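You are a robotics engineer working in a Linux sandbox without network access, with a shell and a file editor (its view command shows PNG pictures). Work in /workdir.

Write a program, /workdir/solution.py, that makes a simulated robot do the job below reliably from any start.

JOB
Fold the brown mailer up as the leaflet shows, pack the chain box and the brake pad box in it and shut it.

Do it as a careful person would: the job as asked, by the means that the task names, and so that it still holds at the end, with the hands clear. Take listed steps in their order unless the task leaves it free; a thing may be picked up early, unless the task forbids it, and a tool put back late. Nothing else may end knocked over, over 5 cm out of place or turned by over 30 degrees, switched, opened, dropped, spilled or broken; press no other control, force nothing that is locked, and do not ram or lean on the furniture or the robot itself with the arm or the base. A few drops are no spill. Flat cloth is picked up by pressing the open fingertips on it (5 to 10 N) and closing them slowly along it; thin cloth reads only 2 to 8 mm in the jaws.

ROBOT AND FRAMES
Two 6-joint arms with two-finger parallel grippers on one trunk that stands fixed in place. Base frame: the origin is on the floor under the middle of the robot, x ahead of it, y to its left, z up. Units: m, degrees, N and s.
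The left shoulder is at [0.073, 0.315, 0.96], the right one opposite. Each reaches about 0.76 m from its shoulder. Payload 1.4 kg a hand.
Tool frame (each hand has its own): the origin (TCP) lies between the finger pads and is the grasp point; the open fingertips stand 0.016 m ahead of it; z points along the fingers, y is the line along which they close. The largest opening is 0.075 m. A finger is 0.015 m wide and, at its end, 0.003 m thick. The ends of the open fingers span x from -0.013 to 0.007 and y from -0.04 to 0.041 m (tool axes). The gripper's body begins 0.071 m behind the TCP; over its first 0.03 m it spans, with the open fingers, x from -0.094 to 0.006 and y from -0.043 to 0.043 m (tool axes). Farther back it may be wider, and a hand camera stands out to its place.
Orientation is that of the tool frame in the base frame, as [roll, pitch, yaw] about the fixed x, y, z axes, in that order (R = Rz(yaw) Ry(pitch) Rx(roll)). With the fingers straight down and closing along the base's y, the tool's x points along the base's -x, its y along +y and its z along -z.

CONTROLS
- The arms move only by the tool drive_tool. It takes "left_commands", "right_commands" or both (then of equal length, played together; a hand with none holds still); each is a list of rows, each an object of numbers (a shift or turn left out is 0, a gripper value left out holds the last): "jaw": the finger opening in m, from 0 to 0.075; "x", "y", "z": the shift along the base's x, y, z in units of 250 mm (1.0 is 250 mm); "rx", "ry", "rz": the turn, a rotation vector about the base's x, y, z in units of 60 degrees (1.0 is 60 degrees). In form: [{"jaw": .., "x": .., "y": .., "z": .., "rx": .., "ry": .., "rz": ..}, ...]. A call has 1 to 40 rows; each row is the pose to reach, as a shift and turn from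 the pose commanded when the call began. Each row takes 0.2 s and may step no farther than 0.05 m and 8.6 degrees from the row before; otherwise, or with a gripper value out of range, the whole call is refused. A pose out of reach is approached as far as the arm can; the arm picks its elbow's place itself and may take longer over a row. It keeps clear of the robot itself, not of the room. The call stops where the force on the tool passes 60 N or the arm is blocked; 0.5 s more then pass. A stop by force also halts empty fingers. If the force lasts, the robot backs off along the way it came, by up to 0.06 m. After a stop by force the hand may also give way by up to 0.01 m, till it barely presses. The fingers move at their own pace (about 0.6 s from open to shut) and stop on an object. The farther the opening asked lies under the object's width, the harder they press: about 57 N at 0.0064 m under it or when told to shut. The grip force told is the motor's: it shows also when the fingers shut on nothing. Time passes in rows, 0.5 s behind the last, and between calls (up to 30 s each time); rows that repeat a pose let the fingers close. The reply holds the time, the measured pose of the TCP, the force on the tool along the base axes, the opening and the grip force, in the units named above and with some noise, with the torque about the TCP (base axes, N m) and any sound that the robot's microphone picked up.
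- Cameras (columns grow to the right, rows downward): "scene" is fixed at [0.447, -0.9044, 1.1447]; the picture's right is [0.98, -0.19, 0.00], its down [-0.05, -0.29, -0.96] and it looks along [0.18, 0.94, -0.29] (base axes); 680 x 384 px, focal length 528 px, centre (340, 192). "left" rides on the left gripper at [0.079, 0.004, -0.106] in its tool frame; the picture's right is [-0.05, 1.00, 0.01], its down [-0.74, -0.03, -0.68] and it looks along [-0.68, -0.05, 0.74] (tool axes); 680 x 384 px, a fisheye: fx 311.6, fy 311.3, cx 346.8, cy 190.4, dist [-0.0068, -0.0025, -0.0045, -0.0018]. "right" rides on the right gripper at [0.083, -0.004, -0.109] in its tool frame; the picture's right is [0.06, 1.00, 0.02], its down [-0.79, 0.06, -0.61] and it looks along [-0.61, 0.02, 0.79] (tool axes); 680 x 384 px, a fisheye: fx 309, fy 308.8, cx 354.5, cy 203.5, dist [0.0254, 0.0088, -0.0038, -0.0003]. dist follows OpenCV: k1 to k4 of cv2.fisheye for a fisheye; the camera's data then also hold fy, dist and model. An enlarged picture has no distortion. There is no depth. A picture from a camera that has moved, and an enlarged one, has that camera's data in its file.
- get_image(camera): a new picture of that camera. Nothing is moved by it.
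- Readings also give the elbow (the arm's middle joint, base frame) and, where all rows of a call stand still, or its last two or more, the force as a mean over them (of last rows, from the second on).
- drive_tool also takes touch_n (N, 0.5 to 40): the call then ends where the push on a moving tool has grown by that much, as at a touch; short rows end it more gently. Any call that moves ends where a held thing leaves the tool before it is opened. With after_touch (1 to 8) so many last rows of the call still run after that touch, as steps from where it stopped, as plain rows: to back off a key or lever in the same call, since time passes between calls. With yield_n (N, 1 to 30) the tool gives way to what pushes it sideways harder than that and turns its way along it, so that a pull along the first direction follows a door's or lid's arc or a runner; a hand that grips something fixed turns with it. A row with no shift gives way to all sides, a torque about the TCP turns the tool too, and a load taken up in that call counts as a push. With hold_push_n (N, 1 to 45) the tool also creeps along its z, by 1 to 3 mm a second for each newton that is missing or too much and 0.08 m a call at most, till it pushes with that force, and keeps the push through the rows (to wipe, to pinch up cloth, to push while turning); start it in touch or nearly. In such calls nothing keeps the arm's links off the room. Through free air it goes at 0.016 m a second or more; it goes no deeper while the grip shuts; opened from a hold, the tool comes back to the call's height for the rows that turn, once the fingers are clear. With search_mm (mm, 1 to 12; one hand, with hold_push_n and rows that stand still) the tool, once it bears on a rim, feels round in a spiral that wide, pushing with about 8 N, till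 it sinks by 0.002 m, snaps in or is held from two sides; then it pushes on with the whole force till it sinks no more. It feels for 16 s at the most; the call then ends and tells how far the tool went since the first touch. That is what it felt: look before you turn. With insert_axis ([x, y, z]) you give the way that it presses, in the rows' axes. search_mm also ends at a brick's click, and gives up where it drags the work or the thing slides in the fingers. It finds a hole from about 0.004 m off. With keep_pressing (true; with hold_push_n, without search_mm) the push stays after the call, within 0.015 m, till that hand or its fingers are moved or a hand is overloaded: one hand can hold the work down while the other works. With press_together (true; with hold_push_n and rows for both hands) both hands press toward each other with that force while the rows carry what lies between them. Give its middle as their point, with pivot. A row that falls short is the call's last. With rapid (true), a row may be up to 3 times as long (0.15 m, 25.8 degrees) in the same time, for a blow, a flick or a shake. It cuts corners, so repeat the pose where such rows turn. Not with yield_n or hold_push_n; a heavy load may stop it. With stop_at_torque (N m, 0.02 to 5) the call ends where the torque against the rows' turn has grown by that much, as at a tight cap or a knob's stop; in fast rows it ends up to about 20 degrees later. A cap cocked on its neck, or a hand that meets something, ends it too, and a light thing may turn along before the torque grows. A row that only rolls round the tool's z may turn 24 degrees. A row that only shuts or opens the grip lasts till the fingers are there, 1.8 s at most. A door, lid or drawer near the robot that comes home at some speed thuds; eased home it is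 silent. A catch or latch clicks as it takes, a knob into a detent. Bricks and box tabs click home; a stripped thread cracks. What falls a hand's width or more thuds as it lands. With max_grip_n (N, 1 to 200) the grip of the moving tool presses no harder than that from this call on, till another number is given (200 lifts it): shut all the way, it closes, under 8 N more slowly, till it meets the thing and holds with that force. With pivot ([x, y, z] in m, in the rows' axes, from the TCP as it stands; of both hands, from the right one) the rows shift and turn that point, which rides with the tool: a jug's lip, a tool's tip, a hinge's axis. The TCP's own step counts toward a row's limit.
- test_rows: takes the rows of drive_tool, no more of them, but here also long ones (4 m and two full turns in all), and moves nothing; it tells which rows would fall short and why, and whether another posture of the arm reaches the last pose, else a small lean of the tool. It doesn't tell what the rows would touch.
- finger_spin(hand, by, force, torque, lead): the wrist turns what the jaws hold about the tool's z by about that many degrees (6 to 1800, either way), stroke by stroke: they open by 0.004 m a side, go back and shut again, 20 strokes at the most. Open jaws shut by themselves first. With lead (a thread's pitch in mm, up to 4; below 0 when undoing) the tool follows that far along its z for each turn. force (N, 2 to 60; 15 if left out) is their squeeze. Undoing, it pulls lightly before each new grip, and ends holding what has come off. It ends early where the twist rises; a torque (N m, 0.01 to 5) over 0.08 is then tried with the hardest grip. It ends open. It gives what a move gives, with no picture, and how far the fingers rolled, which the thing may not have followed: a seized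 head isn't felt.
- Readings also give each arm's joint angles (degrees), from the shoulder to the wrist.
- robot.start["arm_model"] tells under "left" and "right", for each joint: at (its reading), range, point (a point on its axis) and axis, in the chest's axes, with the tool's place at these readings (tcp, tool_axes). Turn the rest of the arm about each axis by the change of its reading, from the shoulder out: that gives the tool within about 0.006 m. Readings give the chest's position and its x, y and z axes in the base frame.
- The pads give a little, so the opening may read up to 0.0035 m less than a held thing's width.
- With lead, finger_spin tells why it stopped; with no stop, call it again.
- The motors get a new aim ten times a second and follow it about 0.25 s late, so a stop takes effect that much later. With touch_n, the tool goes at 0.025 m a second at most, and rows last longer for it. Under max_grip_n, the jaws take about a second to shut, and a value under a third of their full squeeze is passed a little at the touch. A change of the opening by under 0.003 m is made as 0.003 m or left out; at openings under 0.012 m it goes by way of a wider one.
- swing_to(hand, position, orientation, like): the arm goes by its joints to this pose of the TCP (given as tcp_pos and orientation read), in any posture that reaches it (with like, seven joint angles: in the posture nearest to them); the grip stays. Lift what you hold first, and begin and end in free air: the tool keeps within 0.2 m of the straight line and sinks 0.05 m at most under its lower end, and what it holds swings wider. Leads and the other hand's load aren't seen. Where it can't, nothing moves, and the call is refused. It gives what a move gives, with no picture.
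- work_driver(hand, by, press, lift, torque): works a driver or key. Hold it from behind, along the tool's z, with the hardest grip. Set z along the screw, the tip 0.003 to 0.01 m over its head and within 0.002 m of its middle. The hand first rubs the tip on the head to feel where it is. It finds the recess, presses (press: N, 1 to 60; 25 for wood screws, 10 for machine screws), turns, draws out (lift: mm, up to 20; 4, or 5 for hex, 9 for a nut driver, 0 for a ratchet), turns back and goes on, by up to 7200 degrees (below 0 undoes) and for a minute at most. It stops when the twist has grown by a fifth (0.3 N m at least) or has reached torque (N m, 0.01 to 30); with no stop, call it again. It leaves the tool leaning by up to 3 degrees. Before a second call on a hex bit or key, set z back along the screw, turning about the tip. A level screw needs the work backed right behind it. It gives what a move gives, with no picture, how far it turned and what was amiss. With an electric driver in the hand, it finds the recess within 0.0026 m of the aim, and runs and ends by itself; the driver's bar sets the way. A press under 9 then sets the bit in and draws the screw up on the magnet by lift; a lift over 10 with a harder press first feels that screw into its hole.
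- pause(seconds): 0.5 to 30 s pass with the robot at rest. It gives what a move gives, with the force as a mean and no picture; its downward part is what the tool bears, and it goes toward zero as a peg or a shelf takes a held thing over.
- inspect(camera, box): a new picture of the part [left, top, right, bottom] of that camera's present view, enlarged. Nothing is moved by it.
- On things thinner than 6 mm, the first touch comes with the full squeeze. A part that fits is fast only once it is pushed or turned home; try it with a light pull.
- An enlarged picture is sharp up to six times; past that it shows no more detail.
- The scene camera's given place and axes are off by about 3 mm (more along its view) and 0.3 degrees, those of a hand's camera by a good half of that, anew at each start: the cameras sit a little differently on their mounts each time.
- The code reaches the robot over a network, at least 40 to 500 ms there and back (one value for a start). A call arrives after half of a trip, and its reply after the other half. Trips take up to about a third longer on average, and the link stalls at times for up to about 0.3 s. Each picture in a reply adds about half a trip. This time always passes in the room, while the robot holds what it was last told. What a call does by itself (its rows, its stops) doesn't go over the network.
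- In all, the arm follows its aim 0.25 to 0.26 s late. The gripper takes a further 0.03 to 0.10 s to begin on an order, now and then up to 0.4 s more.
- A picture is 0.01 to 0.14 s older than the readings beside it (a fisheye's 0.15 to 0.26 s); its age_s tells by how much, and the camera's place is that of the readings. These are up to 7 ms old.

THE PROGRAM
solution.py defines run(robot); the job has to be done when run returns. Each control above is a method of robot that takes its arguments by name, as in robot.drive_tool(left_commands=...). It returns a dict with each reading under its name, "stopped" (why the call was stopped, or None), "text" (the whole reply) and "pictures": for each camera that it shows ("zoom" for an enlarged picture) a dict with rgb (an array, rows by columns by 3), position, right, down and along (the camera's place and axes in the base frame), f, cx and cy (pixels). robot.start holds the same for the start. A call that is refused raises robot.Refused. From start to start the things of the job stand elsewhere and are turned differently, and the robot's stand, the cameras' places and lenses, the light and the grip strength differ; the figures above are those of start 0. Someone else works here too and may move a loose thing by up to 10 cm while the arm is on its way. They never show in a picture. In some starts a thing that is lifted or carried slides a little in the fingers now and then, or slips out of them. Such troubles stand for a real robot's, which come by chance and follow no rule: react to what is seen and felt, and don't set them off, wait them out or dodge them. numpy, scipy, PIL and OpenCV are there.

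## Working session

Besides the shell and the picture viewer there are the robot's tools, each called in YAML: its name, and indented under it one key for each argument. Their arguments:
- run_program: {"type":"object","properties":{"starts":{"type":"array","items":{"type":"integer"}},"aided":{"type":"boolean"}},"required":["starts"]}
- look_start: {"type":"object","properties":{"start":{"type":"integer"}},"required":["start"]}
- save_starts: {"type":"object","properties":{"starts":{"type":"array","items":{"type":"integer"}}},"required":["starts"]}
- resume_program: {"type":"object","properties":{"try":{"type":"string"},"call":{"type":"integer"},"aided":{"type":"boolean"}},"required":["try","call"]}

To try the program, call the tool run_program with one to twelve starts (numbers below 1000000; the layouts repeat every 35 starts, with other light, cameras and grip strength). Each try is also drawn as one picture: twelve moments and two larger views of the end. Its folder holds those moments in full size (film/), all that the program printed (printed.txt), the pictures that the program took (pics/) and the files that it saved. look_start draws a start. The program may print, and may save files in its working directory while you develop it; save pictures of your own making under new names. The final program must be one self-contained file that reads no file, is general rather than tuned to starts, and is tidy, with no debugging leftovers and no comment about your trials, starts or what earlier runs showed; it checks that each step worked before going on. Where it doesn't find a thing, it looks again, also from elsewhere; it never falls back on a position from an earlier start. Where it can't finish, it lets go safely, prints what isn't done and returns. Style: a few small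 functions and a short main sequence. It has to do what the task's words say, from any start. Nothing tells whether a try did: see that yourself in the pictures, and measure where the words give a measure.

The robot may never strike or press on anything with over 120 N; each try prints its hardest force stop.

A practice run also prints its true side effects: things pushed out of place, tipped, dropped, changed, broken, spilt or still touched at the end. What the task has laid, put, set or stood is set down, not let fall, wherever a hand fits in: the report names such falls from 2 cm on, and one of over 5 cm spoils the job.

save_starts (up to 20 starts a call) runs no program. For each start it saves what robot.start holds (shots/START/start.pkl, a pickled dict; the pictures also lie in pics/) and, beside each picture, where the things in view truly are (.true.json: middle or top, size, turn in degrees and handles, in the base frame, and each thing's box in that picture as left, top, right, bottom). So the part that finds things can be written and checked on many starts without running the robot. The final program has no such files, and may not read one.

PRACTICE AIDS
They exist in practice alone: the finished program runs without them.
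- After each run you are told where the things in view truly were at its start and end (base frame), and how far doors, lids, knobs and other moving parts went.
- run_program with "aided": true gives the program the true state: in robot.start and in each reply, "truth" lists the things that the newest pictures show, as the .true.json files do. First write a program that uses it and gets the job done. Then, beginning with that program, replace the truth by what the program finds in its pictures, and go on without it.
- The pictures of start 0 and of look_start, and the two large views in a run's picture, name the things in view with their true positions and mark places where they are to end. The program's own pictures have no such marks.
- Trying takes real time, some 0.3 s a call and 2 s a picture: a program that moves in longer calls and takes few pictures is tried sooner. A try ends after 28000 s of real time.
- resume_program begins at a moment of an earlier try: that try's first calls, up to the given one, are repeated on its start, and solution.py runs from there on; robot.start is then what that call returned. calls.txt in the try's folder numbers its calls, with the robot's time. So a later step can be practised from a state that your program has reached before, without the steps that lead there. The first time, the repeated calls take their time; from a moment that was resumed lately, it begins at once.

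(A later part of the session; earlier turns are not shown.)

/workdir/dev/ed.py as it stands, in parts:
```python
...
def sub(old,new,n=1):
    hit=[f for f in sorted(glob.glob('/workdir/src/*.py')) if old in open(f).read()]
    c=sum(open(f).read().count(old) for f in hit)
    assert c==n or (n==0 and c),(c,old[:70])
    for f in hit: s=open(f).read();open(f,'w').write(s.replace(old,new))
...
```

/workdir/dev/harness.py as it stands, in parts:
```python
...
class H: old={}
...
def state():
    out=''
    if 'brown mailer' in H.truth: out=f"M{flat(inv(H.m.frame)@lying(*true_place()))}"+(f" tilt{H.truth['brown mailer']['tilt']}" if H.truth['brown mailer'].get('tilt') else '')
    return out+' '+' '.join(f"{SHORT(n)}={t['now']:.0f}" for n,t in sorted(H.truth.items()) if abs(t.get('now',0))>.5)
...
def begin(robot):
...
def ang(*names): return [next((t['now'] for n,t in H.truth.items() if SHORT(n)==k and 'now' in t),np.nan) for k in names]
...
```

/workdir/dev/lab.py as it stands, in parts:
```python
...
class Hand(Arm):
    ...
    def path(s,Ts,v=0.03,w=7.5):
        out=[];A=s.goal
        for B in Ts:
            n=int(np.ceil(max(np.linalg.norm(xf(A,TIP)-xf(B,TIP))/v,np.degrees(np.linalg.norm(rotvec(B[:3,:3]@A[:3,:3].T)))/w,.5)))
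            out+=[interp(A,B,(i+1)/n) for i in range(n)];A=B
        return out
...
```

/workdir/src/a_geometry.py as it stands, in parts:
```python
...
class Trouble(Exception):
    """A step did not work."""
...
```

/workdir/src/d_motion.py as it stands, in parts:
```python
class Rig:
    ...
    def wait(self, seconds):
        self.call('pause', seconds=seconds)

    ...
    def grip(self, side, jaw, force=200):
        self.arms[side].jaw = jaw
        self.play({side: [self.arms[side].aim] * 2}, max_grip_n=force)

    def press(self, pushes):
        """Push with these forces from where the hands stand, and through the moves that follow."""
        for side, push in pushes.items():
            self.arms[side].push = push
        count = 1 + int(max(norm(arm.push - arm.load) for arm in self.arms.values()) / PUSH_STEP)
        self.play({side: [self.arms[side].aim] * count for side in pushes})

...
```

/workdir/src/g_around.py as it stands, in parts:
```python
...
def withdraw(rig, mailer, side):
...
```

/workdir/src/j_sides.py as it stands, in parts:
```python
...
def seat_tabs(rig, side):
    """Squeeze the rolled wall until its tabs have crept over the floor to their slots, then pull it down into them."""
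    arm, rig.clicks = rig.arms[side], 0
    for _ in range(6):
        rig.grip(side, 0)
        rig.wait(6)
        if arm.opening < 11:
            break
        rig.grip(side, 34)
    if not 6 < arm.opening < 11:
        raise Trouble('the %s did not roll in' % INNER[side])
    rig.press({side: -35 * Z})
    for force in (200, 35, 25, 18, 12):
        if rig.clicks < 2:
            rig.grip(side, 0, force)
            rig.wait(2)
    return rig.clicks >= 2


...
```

```bash
cd /workdir; awk '{n=substr($1,2)+0} n>=360 && n<=385' runs/083_start45/trace.txt | cut -c1-200; echo; grep -n 'seat_tabs' runs/083_start58/trace.txt | cut -d: -f2- | cut -c1-160 | grep -v '| $'; grep -A4 -E 'observe/withdraw/press L' runs/083_start58/trace.txt | cut -c1-160 | head -30; sed -n '456,470p' runs/083_start54/calls.txt | cut -c1-250
```

```text
#360 roll_in/labour/trace R[84 -14 21] e[1 -4 -1] p[1 -1 -2] w26 | riw=69
#361 roll_in/ease/trace R[83 -13 21] e[-2 -3 -1] w26 | 
#362 roll_in/withdraw/press L[-44 29 4] e[-2 0 1] w0 | 
#363 roll_in/withdraw/trace L[-185 -14 130] e[0 1 0] w0 R[83 -13 22] e[-2 -3 0] w26 | riw=68
#364 lock_side/roll_in/trace R[88 -10 23] e[-1 0 1] w26 | M[408 -2 -88]
#365 lock_side/seat_tabs/grip R[84 -8 25] e[-5 2 3] w15 | M[410 5 -88] riw=97 rwt=73
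#366 lock_side/seat_tabs/wait R[86 -8 24] e[-3 2 2] w9 | M[412 8 -89] riw=112 rwt=68
#367 lock_side/seat_tabs/press R[93 -17 13] e[4 -7 -9] p[0 0 -35] w9 | 
#368 lock_side/seat_tabs/grip | 
#369 lock_side/seat_tabs/wait | 
#370 lock_side/seat_tabs/grip | 
#371 lock_side/seat_tabs/wait | 
#372 lock_side/seat_tabs/grip | 
#373 lock_side/seat_tabs/wait | 
#374 lock_side/seat_tabs/grip | 
#375 lock_side/seat_tabs/wait | 
#376 lock_side/seat_tabs/grip | 
#377 lock_side/seat_tabs/wait | rwt=69
#378 observe/withdraw/press R[88 -8 24] e[-1 2 2] w9 | riw=110
#379 observe/withdraw/grip R[87 -8 23] e[-2 2 1] w30 | M[411 6 -89] riw=96
#380 observe/withdraw/trace R[186 -16 128] e[1 -1 -2] w30 | M[379 -112 -83] riw=84 row=88 rwt=66 fw=84 tilt=33
#381 observe/look_at/glide R[176 25 193] e[0 -1 0] w75 | M[371 -111 -82] l=0 riw=63 rwt=50 rbe=84 bw=78 row=52 rfe=85 tilt=0
#382 look/look/wait | 
#383 look_at/look/look | 
#384 attempt/logged/shot | 
#385 observe/look_at/glide L[-294 57 130] e[0 2 0] w0 R[158 20 202] e[-1 1 -1] w75 | 

#360 lock_side/seat_tabs/grip R[84 -7 23] e[-5 3 1] w8 | M[417 22 -87] riw=109 rwt=72
#367 lock_side/seat_tabs/grip | riw=107 rwt=74
#368 lock_side/seat_tabs/wait | riw=104 rwt=76
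#369 lock_side/seat_tabs/grip R[91 -18 11] e[2 -8 -11] p[0 0 -35] w9 | M[416 20 -87] riw=97 rwt=84 fw=86 bw=86
#452 lock_side/seat_tabs/grip L[-84 -6 25] e[5 4 3] w10 | M[423 18 -87] liw=109 lwt=70
#453 lock_side/seat_tabs/wait L[-84 -7 25] e[5 3 3] w8 | lwt=72
#454 lock_side/seat_tabs/press L[-92 -20 13] e[-3 -10 -9] p[0 0 -35] w8 | M[420 21 -87]
#462 lock_side/seat_tabs/wait | M[419 23 -87] liw=107
#544 lock_side/seat_tabs/press L[-94 -21 12] e[-5 -11 -10] p[0 0 -35] w8 | M[420 26 -88] lwt=80
#191 observe/withdraw/press L[10 34 4] e[0 1 1] w22 | 
#192 observe/withdraw/trace L[-186 -13 129] e[-1 2 -1] w22 | 
#193 observe/look_at/glide L[-162 35 197] e[3 1 0] w75 | 
#194 look/look/wait | 
#195 look_at/look/look | 
--
#465 observe/withdraw/press L[-88 -8 24] e[1 2 2] w8 | M[421 22 -87] low=90
#466 observe/withdraw/grip L[-88 -9 24] e[1 1 2] w30 | liw=103 lwt=76
#467 observe/withdraw/trace L[-185 -14 130] e[0 1 0] w30 | 
#468 observe/look_at/glide L[-164 40 197] e[0 1 0] w75 | 
#469 look/look/wait | 
--
#545 observe/withdraw/press L[-88 -10 24] e[1 1 2] w8 | 
#546 observe/withdraw/grip L[-87 -10 23] e[2 0 1] w30 | 
#547 observe/withdraw/trace L[-186 -15 130] e[-1 0 0] w30 | 
#548 observe/look_at/glide L[-173 37 193] e[0 1 1] w75 | 
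#549 look/look/wait | 
456 925.0 s pause
457 928.7 s drive_tool
458 929.7 s drive_tool
459 932.4 s pause
460 933.4 s drive_tool
461 936.0 s pause
462 937.1 s drive_tool
463 939.7 s pause
464 940.7 s drive_tool
465 943.4 s pause
466 944.4 s drive_tool
467 947.0 s pause
468 950.7 s drive_tool
469 952.1 s drive_tool
470 954.8 s drive_tool
```

```bash
cd /workdir; cat dev/ed.py; cd dev; python - <<'E'
from ed import *
sub('j_sides','''    if not 6 < arm.opening < 11:
        raise Trouble('the %s did not roll in' % INNER[side])
    rig.press({side: -35 * Z})
    for force in (200, 35, 25, 18, 12):
        if rig.clicks < 2:
            rig.grip(side, 0, force)
            rig.wait(2)
    return rig.clicks >= 2
''','''    if 6 < arm.opening < 11:
        rig.press({side: -35 * Z})
        for force in (200, 35, 25, 18, 12, 9, 7, 5):  # the outer finger has to slip
            if rig.clicks < 2:
                rig.grip(side, 0, force)
                rig.wait(2)
        rig.press({side: 0 * Z})
    rig.grip(side, 30 if rig.clicks >= 2 else 75)
    return rig.clicks >= 2
''')
E
cd ..; cat > solution.py <<'E'
import sys;sys.path.insert(0,'/workdir/dev')
from harness import *
def run(robot):
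    rig,m=begin(robot);H.cheat=False
    side=LEFT if H.n>400 else RIGHT
    if side==LEFT:
        for force in (9,7,5):
            if rig.clicks<2:
                rig.grip(side,0,force);rig.wait(2);print(force,rig.clicks,H.last['left_grasp_force'])
    rig.press({side:0*Z})
    rig.grip(side,30 if rig.clicks>=2 else 75)
    withdraw(rig,m,side);rig.wait(2)
    print(state())
E
```

```text
import glob
def sub(old,new,n=1):
    hit=[f for f in sorted(glob.glob('/workdir/src/*.py')) if old in open(f).read()]
    c=sum(open(f).read().count(old) for f in hit)
    assert c==n or (n==0 and c),(c,old[:70])
    for f in hit: s=open(f).read();open(f,'w').write(s.replace(old,new))
def put(name,new):
    """replace a top-level function"""
    import re
    for f in sorted(glob.glob('/workdir/src/*.py')):
        s=open(f).read();k=re.search(r'^def '+name+r'\(.*?(?=^\S|\Z)',s,re.S|re.M)
        if k: open(f,'w').write(s[:k.start()]+(new.strip('\n')+'\n\n\n' if new else '')+s[k.end():]);return
    raise KeyError(name)Traceback (most recent call last):
  File "<stdin>", line 2, in <module>
  File "/workdir/dev/ed.py", line 5, in sub
    assert c==n or (n==0 and c),(c,old[:70])
           ^^^^^^^^^^^^^^^^^^^^
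AssertionError: (0, 'j_sides')
```

resume_program:
  try: "083_start54"
  call: 467
  aided: true

```text
start 54: the program ran to its end; ended at 969 s after 10 calls; force stops 0; side effects: none; picture: runs/088_start54/film.png
truly, at the start (base frame, m): brown mailer middle [0.476, -0.062, 0.732], turned -111.0 degrees; chain box middle [0.405, 0.353, 0.74], turned 10.0 degrees; brown mailer inside top [0.48, -0.064, 0.734], turned -111.0 degrees; brake pad box middle [0.496, -0.288, 0.74], turned 78.0 degrees; brown mailer left front ear middle [0.439, 0.074, 0.732], turned to -0.0 degrees (shut 90.0, open 0.0); brown mailer front wall middle [0.397, -0.032, 0.732], turned to 0.0 degrees (shut 90.0, open 0.0); brown mailer left outer wall middle [0.521, 0.054, 0.732], turned to -0.0 degrees (shut 90.0, open 0.0); brown mailer left wall top middle [0.534, 0.087, 0.732], turned to 0.0 degrees (shut 90.0, open 0.0); brown mailer left inner wall middle [0.546, 0.118, 0.732], turned to 0.0 degrees (shut 90.0, open 0.0); brown mailer right inner wall middle [0.406, -0.243, 0.732], turned to 0.0 degrees (shut 90.0, open 0.0); brown mailer right front ear middle [0.356, -0.138, 0.732], turned to -0.0 degrees (shut 90.0, open 0.0); brown mailer right wall top middle [0.418, -0.211, 0.732], turned to 0.0 degrees (shut 90.0, open 0.0); brown mailer left back ear middle [0.596, 0.013, 0.732], turned to 0.0 degrees (shut 90.0, open 0.0); brown mailer right outer wall middle [0.431, -0.179, 0.732], turned to -0.0 degrees (shut 90.0, open 0.0); brown mailer back wall middle [0.556, -0.094, 0.732], turned to -0.0 degrees (shut 90.0, open 0.0); brown mailer right back ear middle [0.513, -0.199, 0.732], turned to 0.0 degrees (shut 90.0, open 0.0)
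truly, at the end (base frame, m): brown mailer middle [0.441, -0.001, 0.732], turned -86.0 degrees; chain box middle [0.405, 0.352, 0.74], turned 11.0 degrees; brown mailer inside top [0.445, 0.0, 0.734], turned -86.0 degrees; brake pad box middle [0.423, -0.333, 0.74], turned 90.0 degrees; brown mailer left lid wing middle [0.492, 0.108, 0.848], turned to 1.3 degrees (shut 90.0, open 0.0); brown mailer right lid wing middle [0.506, -0.102, 0.848], turned to 0.7 degrees (shut 90.0, open 0.0); brown mailer right wall top middle [0.446, -0.091, 0.796], turned to 78.4 degrees (shut 90.0, open 0.0); brown mailer left wall top middle [0.435, 0.089, 0.796], turned to 69.5 degrees (shut 90.0, open 0.0); brown mailer right front ear middle [0.415, -0.093, 0.763], turned to 89.5 degrees (shut 90.0, open 0.0); brown mailer right outer wall middle [0.447, -0.094, 0.764], turned to 89.6 degrees (shut 90.0, open 0.0); brown mailer left front ear middle [0.403, 0.087, 0.763], turned to 89.5 degrees (shut 90.0, open 0.0); brown mailer left outer wall middle [0.435, 0.093, 0.764], turned to 89.9 degrees (shut 90.0, open 0.0); brown mailer right inner wall middle [0.446, -0.087, 0.766], turned to 100.8 degrees (shut 90.0, open 0.0); brown mailer left inner wall middle [0.435, 0.086, 0.766], turned to 109.2 degrees (shut 90.0, open 0.0); brown mailer right back ear middle [0.478, -0.089, 0.763], turned to 89.5 degrees (shut 90.0, open 0.0); brown mailer left back ear middle [0.466, 0.091, 0.763], turned to 89.5 degrees (shut 90.0, open 0.0)
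truly, parts that move: brown mailer left front ear turns from 90 (shut) to 0 (open) degrees: -0 at the start, -2.6 to 142.3 on the way, 89.5 at the end; brown mailer front wall turns from 90 (shut) to 0 (open) degrees: 0 at the start, 0 to 135.8 on the way, 87.4 at the end; brown mailer left outer wall turns from 90 (shut) to 0 (open) degrees: -0 at the start, -2 to 90.4 on the way, 89.9 at the end; brown mailer left wall top turns from 90 (shut) to 0 (open) degrees: 0 at the start, -0.4 to 99.8 on the way, 69.5 at the end; brown mailer left inner wall turns from 90 (shut) to 0 (open) degrees: 0 at the start, -0.3 to 111.6 on the way, 109.2 at the end; brown mailer right inner wall turns from 90 (shut) to 0 (open) degrees: 0 at the start, 0 to 111.2 on the way, 100.8 at the end; brown mailer right front ear turns from 90 (shut) to 0 (open) degrees: -0 at the start, -2.6 to 143.6 on the way, 89.5 at the end; brown mailer right wall top turns from 90 (shut) to 0 (open) degrees: 0 at the start, -0.3 to 81.2 on the way, 78.4 at the end
resume mismatch 0.0
9 0 40.2
7 0 40.1
5 0 40.1
M[2.8 8.  0.4] lbe=90 lfe=90 liw=109 low=90 lwt=70 lw=1 rbe=90 rfe=90 riw=101 row=90 rwt=78 rw=1
```

```bash
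cd /workdir; cat runs/088_start54/trace.txt; cat > solution.py <<'E'
import sys;sys.path.insert(0,'/workdir/dev')
from harness import *
def run(robot):
    rig,m=begin(robot);H.cheat=False
    side=LEFT
    def p(s): print(s,rig.clicks,H.last['left_grasp_force'],H.last['left_grip_width'],H.last['left_wrist_force'],ang('lwt','liw'))
    p('start')
    for i in range(3):
        rig.wait(10);p('wait')
    rig.grip(side,0,12);print(H.last['text'][-300:]);p('g12')
    rig.grip(side,4,12);p('g4');rig.wait(3);p('w')
    rig.grip(side,4,6);p('g4');rig.wait(3);p('w')
E
```

```text
#468 grip | 
#469 wait | 
#470 grip | 
#471 wait | 
#472 grip L[-92 -18 12] e[-3 -8 -10] p[0 0 -35] w8 | 
#473 wait | lwt=70
#474 press L[-87 -8 24] e[2 2 2] w8 | M[434 0 -86] liw=110 tilt=0
#475 grip L[-89 -11 23] e[0 -1 1] w75 | 
#476 withdraw/trace L[-184 -16 129] e[1 -1 -1] w75 | 
#477 wait | 
```

resume_program:
  try: "083_start54"
  call: 467
  aided: true

```text
start 54: the program ran to its end; ended at 990 s after 8 calls; force stops 0; side effects: wm box left side is still touched; wm box left inner is still touched; picture: runs/089_start54/film.png
truly, at the start (base frame, m): brown mailer middle [0.476, -0.062, 0.732], turned -111.0 degrees; chain box middle [0.405, 0.353, 0.74], turned 10.0 degrees; brown mailer inside top [0.48, -0.064, 0.734], turned -111.0 degrees; brake pad box middle [0.496, -0.288, 0.74], turned 78.0 degrees; brown mailer left front ear middle [0.439, 0.074, 0.732], turned to -0.0 degrees (shut 90.0, open 0.0); brown mailer front wall middle [0.397, -0.032, 0.732], turned to 0.0 degrees (shut 90.0, open 0.0); brown mailer left outer wall middle [0.521, 0.054, 0.732], turned to -0.0 degrees (shut 90.0, open 0.0); brown mailer left wall top middle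 [0.534, 0.087, 0.732], turned to 0.0 degrees (shut 90.0, open 0.0); brown mailer left inner wall middle [0.546, 0.118, 0.732], turned to 0.0 degrees (shut 90.0, open 0.0); brown mailer right inner wall middle [0.406, -0.243, 0.732], turned to 0.0 degrees (shut 90.0, open 0.0); brown mailer right front ear middle [0.356, -0.138, 0.732], turned to -0.0 degrees (shut 90.0, open 0.0); brown mailer right wall top middle [0.418, -0.211, 0.732], turned to 0.0 degrees (shut 90.0, open 0.0); brown mailer left back ear middle [0.596, 0.013, 0.732], turned to 0.0 degrees (shut 90.0, open 0.0); brown mailer right outer wall middle [0.431, -0.179, 0.732], turned to -0.0 degrees (shut 90.0, open 0.0); brown mailer back wall middle [0.556, -0.094, 0.732], turned to -0.0 degrees (shut 90.0, open 0.0); brown mailer right back ear middle [0.513, -0.199, 0.732], turned to 0.0 degrees (shut 90.0, open 0.0)
truly, at the end (base frame, m): brown mailer middle [0.441, 0.0, 0.734], turned -86.0 degrees; chain box middle [0.405, 0.352, 0.74], turned 11.0 degrees; brake pad box middle [0.423, -0.333, 0.74], turned 90.0 degrees; brown mailer left front ear middle [0.404, 0.088, 0.763], turned to 89.5 degrees (shut 90.0, open 0.0); brown mailer left inner wall middle [0.435, 0.087, 0.766], turned to 108.9 degrees (shut 90.0, open 0.0); brown mailer left outer wall middle [0.435, 0.093, 0.764], turned to 89.9 degrees (shut 90.0, open 0.0); brown mailer left wall top middle [0.435, 0.09, 0.796], turned to 71.3 degrees (shut 90.0, open 0.0); brown mailer left back ear middle [0.466, 0.092, 0.763], turned to 89.5 degrees (shut 90.0, open 0.0); brown mailer front wall middle [0.386, -0.004, 0.765], turned to 87.6 degrees (shut 90.0, open 0.0); brown mailer left lid wing middle [0.492, 0.11, 0.847],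 turned to 1.3 degrees (shut 90.0, open 0.0); brown mailer back wall middle [0.496, 0.004, 0.765], turned to 87.6 degrees (shut 90.0, open 0.0); brown mailer right lid wing middle [0.506, -0.1, 0.851], turned to 0.7 degrees (shut 90.0, open 0.0); brown mailer right wall top middle [0.447, -0.089, 0.799], turned to 78.4 degrees (shut 90.0, open 0.0); brown mailer right front ear middle [0.415, -0.092, 0.766], turned to 89.5 degrees (shut 90.0, open 0.0); brown mailer lid middle [0.499, 0.005, 0.849], turned to 0.3 degrees (shut 90.0, open 0.0); brown mailer right outer wall middle [0.447, -0.093, 0.767], turned to 89.6 degrees (shut 90.0, open 0.0)
truly, parts that move: brown mailer left front ear turns from 90 (shut) to 0 (open) degrees: -0 at the start, -0 to 89.5 on the way, 89.5 at the end; brown mailer front wall turns from 90 (shut) to 0 (open) degrees: 0 at the start, 0 to 87.6 on the way, 87.6 at the end; brown mailer left outer wall turns from 90 (shut) to 0 (open) degrees: -0 at the start, -0 to 90 on the way, 89.9 at the end; brown mailer left wall top turns from 90 (shut) to 0 (open) degrees: 0 at the start, 0 to 71.3 on the way, 71.3 at the end; brown mailer left inner wall turns from 90 (shut) to 0 (open) degrees: 0 at the start, 0 to 110.4 on the way, 108.9 at the end; brown mailer right inner wall turns from 90 (shut) to 0 (open) degrees: 0 at the start, 0 to 0 on the way, 0 at the end; brown mailer right front ear turns from 90 (shut) to 0 (open) degrees: -0 at the start, -0 to 89.5 on the way, 89.5 at the end; brown mailer right wall top turns from 90 (shut) to 0 (open) degrees: 0 at the start, 0 to 78.4 on the way, 78.4 at the end
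resume mismatch 0.0
start 0 40.2 0.0085 [2.2, -1.6, 37.6] [69.7, 110.4]
wait 0 40.2 0.0085 [1.2, -1.2, 37.4] [70.1, 110.0]
wait 0 40.1 0.0085 [0.9, -1.4, 37.3] [70.5, 109.6]
wait 0 40.7 0.0085 [0.3, -0.4, 36.9] [70.9, 109.2]
_grasp_force: 0.2
right_joint angles: [21.9, 5.9, 0.0, 128.5, 7.4, 101.7, 13.1]
right_elbow: [0.104, -0.2822, 1.223]
left joints allow a turn about the tool's z of: [160.0, -80.0]
chest position: [-0.0005, -0.0002, 0.9601]
chest axes: [[1.0, 0.0, 0.0005], [0.0, 1.0, 0.0001], [-0.0005, -0.0001, 1.0]]
g12 0 40.6 0.0086 [1.4, -0.8, 37.9] [70.9, 109.2]
g4 0 40.7 0.0086 [0.4, 0.5, 37.7] [71.0, 109.1]
w 0 40.8 0.0086 [1.4, 0.1, 35.8] [71.1, 109.0]
g4 0 40.6 0.0086 [1.5, -1.1, 36.8] [71.1, 109.0]
w 0 40.4 0.0086 [0.5, -0.9, 37.3] [71.3, 108.9]
```

```bash
cd /workdir; cat > solution.py <<'E'
import sys;sys.path.insert(0,'/workdir/dev')
from harness import *
def run(robot):
    rig,m=begin(robot);H.cheat=False
    side=LEFT
    def p(s): print(s,rig.clicks,H.last['left_grasp_force'],H.last['left_grip_width'],H.last['left_wrist_force'],ang('lwt','liw'))
    p('start')
    rig.grip(side,0,200);p('g200')
    for j in (5.5,6.5,7.5):
        rig.grip(side,j);p(j);rig.wait(3);p('w')
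        if rig.clicks>1: break
        rig.grip(side,0);p(0)
E
```

```text
(no output)
```

resume_program:
  try: "083_start54"
  call: 467
  aided: true

```text
start 54: the program ran to its end; ended at 965 s after 10 calls; force stops 0; side effects: wm box left side is still touched; wm box left inner is still touched; picture: runs/090_start54/film.png
truly, at the start (base frame, m): brown mailer middle [0.476, -0.062, 0.732], turned -111.0 degrees; chain box middle [0.405, 0.353, 0.74], turned 10.0 degrees; brown mailer inside top [0.48, -0.064, 0.734], turned -111.0 degrees; brake pad box middle [0.496, -0.288, 0.74], turned 78.0 degrees; brown mailer left front ear middle [0.439, 0.074, 0.732], turned to -0.0 degrees (shut 90.0, open 0.0); brown mailer front wall middle [0.397, -0.032, 0.732], turned to 0.0 degrees (shut 90.0, open 0.0); brown mailer left outer wall middle [0.521, 0.054, 0.732], turned to -0.0 degrees (shut 90.0, open 0.0); brown mailer left wall top middle [0.534, 0.087, 0.732], turned to 0.0 degrees (shut 90.0, open 0.0); brown mailer left inner wall middle [0.546, 0.118, 0.732], turned to 0.0 degrees (shut 90.0, open 0.0); brown mailer right inner wall middle [0.406, -0.243, 0.732], turned to 0.0 degrees (shut 90.0, open 0.0); brown mailer right front ear middle [0.356, -0.138, 0.732], turned to -0.0 degrees (shut 90.0, open 0.0); brown mailer right wall top middle [0.418, -0.211, 0.732], turned to 0.0 degrees (shut 90.0, open 0.0); brown mailer left back ear middle [0.596, 0.013, 0.732], turned to 0.0 degrees (shut 90.0, open 0.0); brown mailer right outer wall middle [0.431, -0.179, 0.732], turned to -0.0 degrees (shut 90.0, open 0.0); brown mailer back wall middle [0.556, -0.094, 0.732], turned to -0.0 degrees (shut 90.0, open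 0.0); brown mailer right back ear middle [0.513, -0.199, 0.732], turned to 0.0 degrees (shut 90.0, open 0.0)
truly, at the end (base frame, m): brown mailer middle [0.441, -0.001, 0.734], turned -86.0 degrees; chain box middle [0.405, 0.352, 0.74], turned 11.0 degrees; brake pad box middle [0.423, -0.333, 0.74], turned 90.0 degrees; brown mailer left front ear middle [0.404, 0.087, 0.763], turned to 89.5 degrees (shut 90.0, open 0.0); brown mailer left inner wall middle [0.435, 0.086, 0.766], turned to 109.7 degrees (shut 90.0, open 0.0); brown mailer left outer wall middle [0.435, 0.092, 0.764], turned to 90.0 degrees (shut 90.0, open 0.0); brown mailer left wall top middle [0.435, 0.09, 0.796], turned to 70.4 degrees (shut 90.0, open 0.0); brown mailer left back ear middle [0.467, 0.091, 0.763], turned to 89.5 degrees (shut 90.0, open 0.0); brown mailer front wall middle [0.386, -0.004, 0.765], turned to 87.4 degrees (shut 90.0, open 0.0); brown mailer left lid wing middle [0.492, 0.11, 0.847], turned to 1.3 degrees (shut 90.0, open 0.0); brown mailer back wall middle [0.496, 0.003, 0.766], turned to 87.4 degrees (shut 90.0, open 0.0); brown mailer right lid wing middle [0.506, -0.1, 0.852], turned to 0.7 degrees (shut 90.0, open 0.0); brown mailer right wall top middle [0.447, -0.09, 0.799], turned to 78.4 degrees (shut 90.0, open 0.0); brown mailer right front ear middle [0.415, -0.093, 0.767], turned to 89.5 degrees (shut 90.0, open 0.0); brown mailer right outer wall middle [0.447, -0.094, 0.767], turned to 89.6 degrees (shut 90.0, open 0.0); brown mailer lid middle [0.5, 0.005, 0.849], turned to 0.3 degrees (shut 90.0, open 0.0)
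truly, parts that move: brown mailer left front ear turns from 90 (shut) to 0 (open) degrees: -0 at the start, -0 to 89.5 on the way, 89.5 at the end; brown mailer front wall turns from 90 (shut) to 0 (open) degrees: 0 at the start, 0 to 87.4 on the way, 87.4 at the end; brown mailer left outer wall turns from 90 (shut) to 0 (open) degrees: -0 at the start, -0 to 90 on the way, 90 at the end; brown mailer left wall top turns from 90 (shut) to 0 (open) degrees: 0 at the start, 0 to 70.4 on the way, 70.4 at the end; brown mailer left inner wall turns from 90 (shut) to 0 (open) degrees: 0 at the start, 0 to 110.4 on the way, 109.7 at the end; brown mailer right inner wall turns from 90 (shut) to 0 (open) degrees: 0 at the start, 0 to 0 on the way, 0 at the end; brown mailer right front ear turns from 90 (shut) to 0 (open) degrees: -0 at the start, -0 to 89.5 on the way, 89.5 at the end; brown mailer right wall top turns from 90 (shut) to 0 (open) degrees: 0 at the start, 0 to 78.4 on the way, 78.4 at the end
resume mismatch 0.0
start 0 40.2 0.0085 [2.2, -1.6, 37.6] [69.7, 110.4]
g200 0 40.1 0.0085 [1.2, -1.2, 37.4] [69.8, 110.3]
5.5 0 40.2 0.0085 [-0.1, -1.1, 37.1] [69.8, 110.3]
w 0 40.6 0.0085 [1.0, -0.9, 37.9] [69.9, 110.2]
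0 0 40.1 0.0085 [0.7, -0.7, 36.7] [70.0, 110.1]
6.5 0 40.2 0.0085 [1.9, -1.3, 37.2] [70.0, 110.1]
w 0 40.1 0.0085 [0.7, -1.0, 37.5] [70.1, 109.9]
0 0 40.8 0.0085 [1.2, -1.6, 37.0] [70.2, 109.9]
7.5 0 40.2 0.0085 [0.7, -0.6, 36.9] [70.2, 109.9]
w 0 40.8 0.0085 [1.5, -0.8, 37.8] [70.4, 109.7]
0 0 40.0 0.0085 [0.2, -0.3, 37.1] [70.4, 109.7]
```

```bash
cd /workdir; cat > solution.py <<'E'
import sys;sys.path.insert(0,'/workdir/dev')
from harness import *
def run(robot):
    rig,m=begin(robot);H.cheat=False
    side=LEFT if H.n>400 else RIGHT
    n=rig.arms[side].name
    def p(s): print(s,rig.clicks,H.last[n+'_grasp_force'],H.last[n+'_grip_width'],H.last[n+'_wrist_force'],ang(n[0]+'wt',n[0]+'iw'))
    p('start')
    for f in (18,12,8):
        rig.press({side:0*Z})
        rig.grip(side,12.5);p('open')
        rig.grip(side,0,f);p(f);rig.wait(1);p('w')
        rig.press({side:-35*Z});p('press')
        for i in range(3):
            rig.wait(3);p('w')
        if rig.clicks>1: break
E
```

```text
(no output)
```

resume_program:
  try: "083_start54"
  call: 467
  aided: true

```text
start 54: the program ran to its end; ended at 992 s after 16 calls; force stops 0; side effects: wm box left side is still touched; wm box left inner is still touched; picture: runs/091_start54/film.png
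truly, at the start (base frame, m): brown mailer middle [0.476, -0.062, 0.732], turned -111.0 degrees; chain box middle [0.405, 0.353, 0.74], turned 10.0 degrees; brown mailer inside top [0.48, -0.064, 0.734], turned -111.0 degrees; brake pad box middle [0.496, -0.288, 0.74], turned 78.0 degrees; brown mailer left front ear middle [0.439, 0.074, 0.732], turned to -0.0 degrees (shut 90.0, open 0.0); brown mailer front wall middle [0.397, -0.032, 0.732], turned to 0.0 degrees (shut 90.0, open 0.0); brown mailer left outer wall middle [0.521, 0.054, 0.732], turned to -0.0 degrees (shut 90.0, open 0.0); brown mailer left wall top middle [0.534, 0.087, 0.732], turned to 0.0 degrees (shut 90.0, open 0.0); brown mailer left inner wall middle [0.546, 0.118, 0.732], turned to 0.0 degrees (shut 90.0, open 0.0); brown mailer right inner wall middle [0.406, -0.243, 0.732], turned to 0.0 degrees (shut 90.0, open 0.0); brown mailer right front ear middle [0.356, -0.138, 0.732], turned to -0.0 degrees (shut 90.0, open 0.0); brown mailer right wall top middle [0.418, -0.211, 0.732], turned to 0.0 degrees (shut 90.0, open 0.0); brown mailer left back ear middle [0.596, 0.013, 0.732], turned to 0.0 degrees (shut 90.0, open 0.0); brown mailer right outer wall middle [0.431, -0.179, 0.732], turned to -0.0 degrees (shut 90.0, open 0.0); brown mailer back wall middle [0.556, -0.094, 0.732], turned to -0.0 degrees (shut 90.0, open 0.0); brown mailer right back ear middle [0.513, -0.199, 0.732], turned to 0.0 degrees (shut 90.0, open 0.0)
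truly, at the end (base frame, m): brown mailer middle [0.441, 0.001, 0.732], turned -86.0 degrees; chain box middle [0.405, 0.352, 0.74], turned 11.0 degrees; brake pad box middle [0.423, -0.333, 0.74], turned 90.0 degrees; brown mailer left front ear middle [0.405, 0.089, 0.763], turned to 89.5 degrees (shut 90.0, open 0.0); brown mailer left inner wall middle [0.435, 0.088, 0.765], turned to 100.2 degrees (shut 90.0, open 0.0); brown mailer left outer wall middle [0.435, 0.094, 0.764], turned to 89.7 degrees (shut 90.0, open 0.0); brown mailer left wall top middle [0.435, 0.091, 0.796], turned to 80.2 degrees (shut 90.0, open 0.0); brown mailer left back ear middle [0.466, 0.093, 0.763], turned to 89.5 degrees (shut 90.0, open 0.0); brown mailer front wall middle [0.387, -0.002, 0.763], turned to 89.1 degrees (shut 90.0, open 0.0); brown mailer left lid wing middle [0.489, 0.109, 0.848], turned to 1.3 degrees (shut 90.0, open 0.0); brown mailer back wall middle [0.495, 0.004, 0.764], turned to 89.1 degrees (shut 90.0, open 0.0); brown mailer right lid wing middle [0.503, -0.1, 0.848], turned to 0.7 degrees (shut 90.0, open 0.0); brown mailer right wall top middle [0.447, -0.089, 0.796], turned to 78.4 degrees (shut 90.0, open 0.0); brown mailer lid middle [0.496, 0.005, 0.848], turned to 0.2 degrees (shut 90.0, open 0.0); brown mailer right front ear middle [0.416, -0.091, 0.763], turned to 89.5 degrees (shut 90.0, open 0.0); brown mailer right outer wall middle [0.447, -0.092, 0.764], turned to 89.7 degrees (shut 90.0, open 0.0)
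truly, parts that move: brown mailer left front ear turns from 90 (shut) to 0 (open) degrees: -0 at the start, -0 to 89.5 on the way, 89.5 at the end; brown mailer front wall turns from 90 (shut) to 0 (open) degrees: 0 at the start, 0 to 89.1 on the way, 89.1 at the end; brown mailer left outer wall turns from 90 (shut) to 0 (open) degrees: -0 at the start, -0 to 90 on the way, 89.7 at the end; brown mailer left wall top turns from 90 (shut) to 0 (open) degrees: 0 at the start, 0 to 80.2 on the way, 80.2 at the end; brown mailer left inner wall turns from 90 (shut) to 0 (open) degrees: 0 at the start, 0 to 110.5 on the way, 100.2 at the end; brown mailer right inner wall turns from 90 (shut) to 0 (open) degrees: 0 at the start, 0 to 0 on the way, 0 at the end; brown mailer right front ear turns from 90 (shut) to 0 (open) degrees: -0 at the start, -0 to 89.5 on the way, 89.5 at the end; brown mailer right wall top turns from 90 (shut) to 0 (open) degrees: 0 at the start, 0 to 78.4 on the way, 78.4 at the end
resume mismatch 0.0
start 0 40.2 0.0085 [2.2, -1.6, 37.6] [69.7, 110.4]
open 0 0.8 0.0127 [-0.2, -0.8, 0.0] [70.1, 105.4]
18 0 23.7 0.0088 [0.8, -1.2, 0.3] [70.6, 109.5]
w 0 23.9 0.0088 [0.9, -1.9, 0.0] [70.5, 109.6]
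press 0 23.9 0.0088 [5.1, -2.6, 33.4] [73.9, 106.3]
w 0 23.7 0.0088 [3.7, -3.0, 33.0] [75.0, 105.2]
w 0 24.4 0.0088 [4.1, -2.9, 32.9] [76.4, 103.9]
w 0 24.2 0.0088 [2.9, -2.1, 32.6] [77.3, 103.0]
open 0 0.1 0.0129 [-2.7, 1.9, 1.8] [78.3, 100.9]
12 0 27.4 0.0088 [2.2, -0.5, 3.4] [79.2, 101.1]
w 0 27.5 0.0088 [2.7, -0.9, 3.2] [79.2, 101.1]
press 0 27.1 0.0088 [4.0, -2.8, 34.8] [79.9, 100.5]
w 0 27.4 0.0088 [2.4, -2.3, 36.2] [80.0, 100.3]
w 2 28.1 0.0088 [1.9, -1.4, 35.5] [80.1, 100.2]
w 2 27.5 0.0088 [2.2, -1.8, 35.5] [80.2, 100.2]
```

```bash
cd /workdir; sed -i 's/for f in (18,12,8)/for f in (7,18,7)/' solution.py
```

```text
(no output)
```

resume_program:
  try: "083_start54"
  call: 467
  aided: true

```text
start 54: the program ran to its end; ended at 1014 s after 24 calls; force stops 0; side effects: wm box left side is still touched; wm box left inner is still touched; picture: runs/092_start54/film.png
truly, at the start (base frame, m): brown mailer middle [0.476, -0.062, 0.732], turned -111.0 degrees; chain box middle [0.405, 0.353, 0.74], turned 10.0 degrees; brown mailer inside top [0.48, -0.064, 0.734], turned -111.0 degrees; brake pad box middle [0.496, -0.288, 0.74], turned 78.0 degrees; brown mailer left front ear middle [0.439, 0.074, 0.732], turned to -0.0 degrees (shut 90.0, open 0.0); brown mailer front wall middle [0.397, -0.032, 0.732], turned to 0.0 degrees (shut 90.0, open 0.0); brown mailer left outer wall middle [0.521, 0.054, 0.732], turned to -0.0 degrees (shut 90.0, open 0.0); brown mailer left wall top middle [0.534, 0.087, 0.732], turned to 0.0 degrees (shut 90.0, open 0.0); brown mailer left inner wall middle [0.546, 0.118, 0.732], turned to 0.0 degrees (shut 90.0, open 0.0); brown mailer right inner wall middle [0.406, -0.243, 0.732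], turned to 0.0 degrees (shut 90.0, open 0.0); brown mailer right front ear middle [0.356, -0.138, 0.732], turned to -0.0 degrees (shut 90.0, open 0.0); brown mailer right wall top middle [0.418, -0.211, 0.732], turned to 0.0 degrees (shut 90.0, open 0.0); brown mailer left back ear middle [0.596, 0.013, 0.732], turned to 0.0 degrees (shut 90.0, open 0.0); brown mailer right outer wall middle [0.431, -0.179, 0.732], turned to -0.0 degrees (shut 90.0, open 0.0); brown mailer back wall middle [0.556, -0.094, 0.732], turned to -0.0 degrees (shut 90.0, open 0.0); brown mailer right back ear middle [0.513, -0.199, 0.732], turned to 0.0 degrees (shut 90.0, open 0.0)
truly, at the end (base frame, m): brown mailer middle [0.442, 0.0, 0.733], turned -86.0 degrees; chain box middle [0.405, 0.352, 0.74], turned 11.0 degrees; brake pad box middle [0.423, -0.333, 0.74], turned 90.0 degrees; brown mailer left front ear middle [0.404, 0.089, 0.763], turned to 89.5 degrees (shut 90.0, open 0.0); brown mailer left inner wall middle [0.436, 0.087, 0.766], turned to 102.4 degrees (shut 90.0, open 0.0); brown mailer left outer wall middle [0.436, 0.094, 0.764], turned to 89.7 degrees (shut 90.0, open 0.0); brown mailer left wall top middle [0.436, 0.091, 0.796], turned to 78.0 degrees (shut 90.0, open 0.0); brown mailer left back ear middle [0.467, 0.092, 0.763], turned to 89.5 degrees (shut 90.0, open 0.0); brown mailer front wall middle [0.386, -0.003, 0.764], turned to 87.6 degrees (shut 90.0, open 0.0); brown mailer left lid wing middle [0.493, 0.11, 0.848], turned to 1.3 degrees (shut 90.0, open 0.0); brown mailer back wall middle [0.497, 0.004, 0.765], turned to 87.7 degrees (shut 90.0, open 0.0); brown mailer right lid wing middle [0.506, -0.1, 0.85], turned to 0.7 degrees (shut 90.0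, open 0.0); brown mailer right wall top middle [0.447, -0.089, 0.798], turned to 78.4 degrees (shut 90.0, open 0.0); brown mailer right front ear middle [0.416, -0.091, 0.765], turned to 89.5 degrees (shut 90.0, open 0.0); brown mailer right outer wall middle [0.447, -0.093, 0.766], turned to 89.6 degrees (shut 90.0, open 0.0); brown mailer lid middle [0.5, 0.005, 0.849], turned to 0.2 degrees (shut 90.0, open 0.0)
truly, parts that move: brown mailer left front ear turns from 90 (shut) to 0 (open) degrees: -0 at the start, -0 to 89.5 on the way, 89.5 at the end; brown mailer front wall turns from 90 (shut) to 0 (open) degrees: 0 at the start, 0 to 87.6 on the way, 87.6 at the end; brown mailer left outer wall turns from 90 (shut) to 0 (open) degrees: -0 at the start, -0 to 90 on the way, 89.7 at the end; brown mailer left wall top turns from 90 (shut) to 0 (open) degrees: 0 at the start, 0 to 78 on the way, 78 at the end; brown mailer left inner wall turns from 90 (shut) to 0 (open) degrees: 0 at the start, 0 to 111 on the way, 102.4 at the end; brown mailer right inner wall turns from 90 (shut) to 0 (open) degrees: 0 at the start, 0 to 0 on the way, 0 at the end; brown mailer right front ear turns from 90 (shut) to 0 (open) degrees: -0 at the start, -0 to 89.5 on the way, 89.5 at the end; brown mailer right wall top turns from 90 (shut) to 0 (open) degrees: 0 at the start, 0 to 78.4 on the way, 78.4 at the end
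resume mismatch 0.0
start 0 40.2 0.0085 [2.2, -1.6, 37.6] [69.7, 110.4]
open 0 0.9 0.0127 [-0.2, -0.8, 0.0] [70.1, 105.4]
7 0 25.7 0.0087 [2.0, -2.0, 3.4] [69.1, 111.0]
w 0 25.2 0.0087 [2.3, -2.1, 2.2] [69.1, 111.0]
press 0 26.1 0.0088 [2.2, -1.0, 33.1] [70.5, 109.6]
w 0 26.1 0.0088 [2.0, -1.5, 34.8] [70.7, 109.4]
w 0 25.6 0.0088 [1.6, -1.2, 34.2] [71.0, 109.1]
w 0 25.7 0.0088 [1.1, -0.7, 33.7] [71.2, 108.9]
open 0 0.1 0.0127 [-0.1, 0.2, 0.7] [69.5, 109.1]
18 0 27.8 0.0087 [2.1, -2.2, 3.7] [70.1, 110.0]
w 0 27.4 0.0087 [2.2, -0.6, 1.7] [70.1, 110.0]
press 0 27.4 0.0087 [1.6, 0.2, 35.8] [70.9, 109.2]
w 0 28.1 0.0087 [1.4, -0.7, 35.9] [71.1, 109.0]
w 0 27.8 0.0087 [1.2, -1.0, 36.0] [71.3, 108.8]
w 0 27.8 0.0087 [0.0, -0.6, 36.6] [71.5, 108.7]
open 0 0.1 0.0127 [-0.7, 0.4, -1.0] [75.9, 103.2]
7 0 30.3 0.0088 [-1.6, 0.6, 0.4] [76.6, 103.6]
w 0 29.9 0.0088 [-0.5, 0.8, 0.2] [76.6, 103.6]
press 0 30.4 0.0088 [4.8, -1.7, 32.0] [77.4, 102.9]
w 0 30.0 0.0088 [3.1, -2.3, 33.8] [77.6, 102.7]
w 0 30.0 0.0088 [3.2, -2.1, 32.1] [77.8, 102.5]
w 0 30.9 0.0088 [2.3, -2.3, 32.5] [78.0, 102.4]
```

```bash
cd /workdir; for r in runs/083_start5[5-9]; do echo == $r; for k in lwt rwt; do grep -oE "^#[0-9]+|$k=[-0-9]+" $r/trace.txt | awk '/^#/{n=$1;next}{a[++i]=n" "$1} END{for(j=i-9;j<=i;j++)printf "%s ",a[j];print ""}'; done; done; sed -i 's/for f in (7,18,7)/for f in (7.5,8.3,6.5)/; s/rig.grip(side,0,f)/rig.grip(side,f)/' solution.py
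```

```text
== runs/083_start55
#457 lwt=100 #458 lwt=62 #459 lwt=70 #460 lwt=89 #461 lwt=100 #470 lwt=75 #475 lwt=80 #625 lwt=84 #629 lwt=86 #642 lwt=90 
#370 rwt=62 #371 rwt=81 #372 rwt=87 #373 rwt=89 #379 rwt=91 #380 rwt=70 #385 rwt=73 #386 rwt=76 #387 rwt=80 #388 rwt=82 
== runs/083_start56
#423 lwt=91 #424 lwt=100 #428 lwt=98 #433 lwt=70 #436 lwt=72 #438 lwt=78 #439 lwt=80 #606 lwt=85 #608 lwt=87 #611 lwt=89 
#357 rwt=81 #358 rwt=84 #359 rwt=87 #363 rwt=88 #364 rwt=71 #369 rwt=76 #370 rwt=80 #371 rwt=82 #409 rwt=84 #530 rwt=82 
== runs/083_start57
#401 lwt=65 #402 lwt=70 #403 lwt=90 #404 lwt=100 #411 lwt=98 #413 lwt=73 #418 lwt=75 #419 lwt=79 #420 lwt=84 #421 lwt=87 
#331 rwt=84 #332 rwt=87 #333 rwt=56 #334 rwt=63 #335 rwt=83 #336 rwt=89 #338 rwt=91 #344 rwt=68 #350 rwt=70 #351 rwt=83 
== runs/083_start58
#439 lwt=100 #440 lwt=73 #441 lwt=70 #442 lwt=86 #443 lwt=99 #452 lwt=70 #453 lwt=72 #466 lwt=76 #485 lwt=78 #544 lwt=80 
#351 rwt=78 #352 rwt=85 #353 rwt=88 #355 rwt=91 #360 rwt=72 #367 rwt=74 #368 rwt=76 #369 rwt=84 #429 rwt=86 #494 rwt=83 
== runs/083_start59
#424 lwt=100 #425 lwt=72 #426 lwt=70 #427 lwt=87 #428 lwt=100 #432 lwt=98 #437 lwt=70 #438 lwt=72 #444 lwt=73 #446 lwt=84 
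#353 rwt=80 #355 rwt=58 #356 rwt=61 #357 rwt=72 #358 rwt=78 #359 rwt=83 #360 rwt=85 #361 rwt=88 #366 rwt=71 #375 rwt=82 
```

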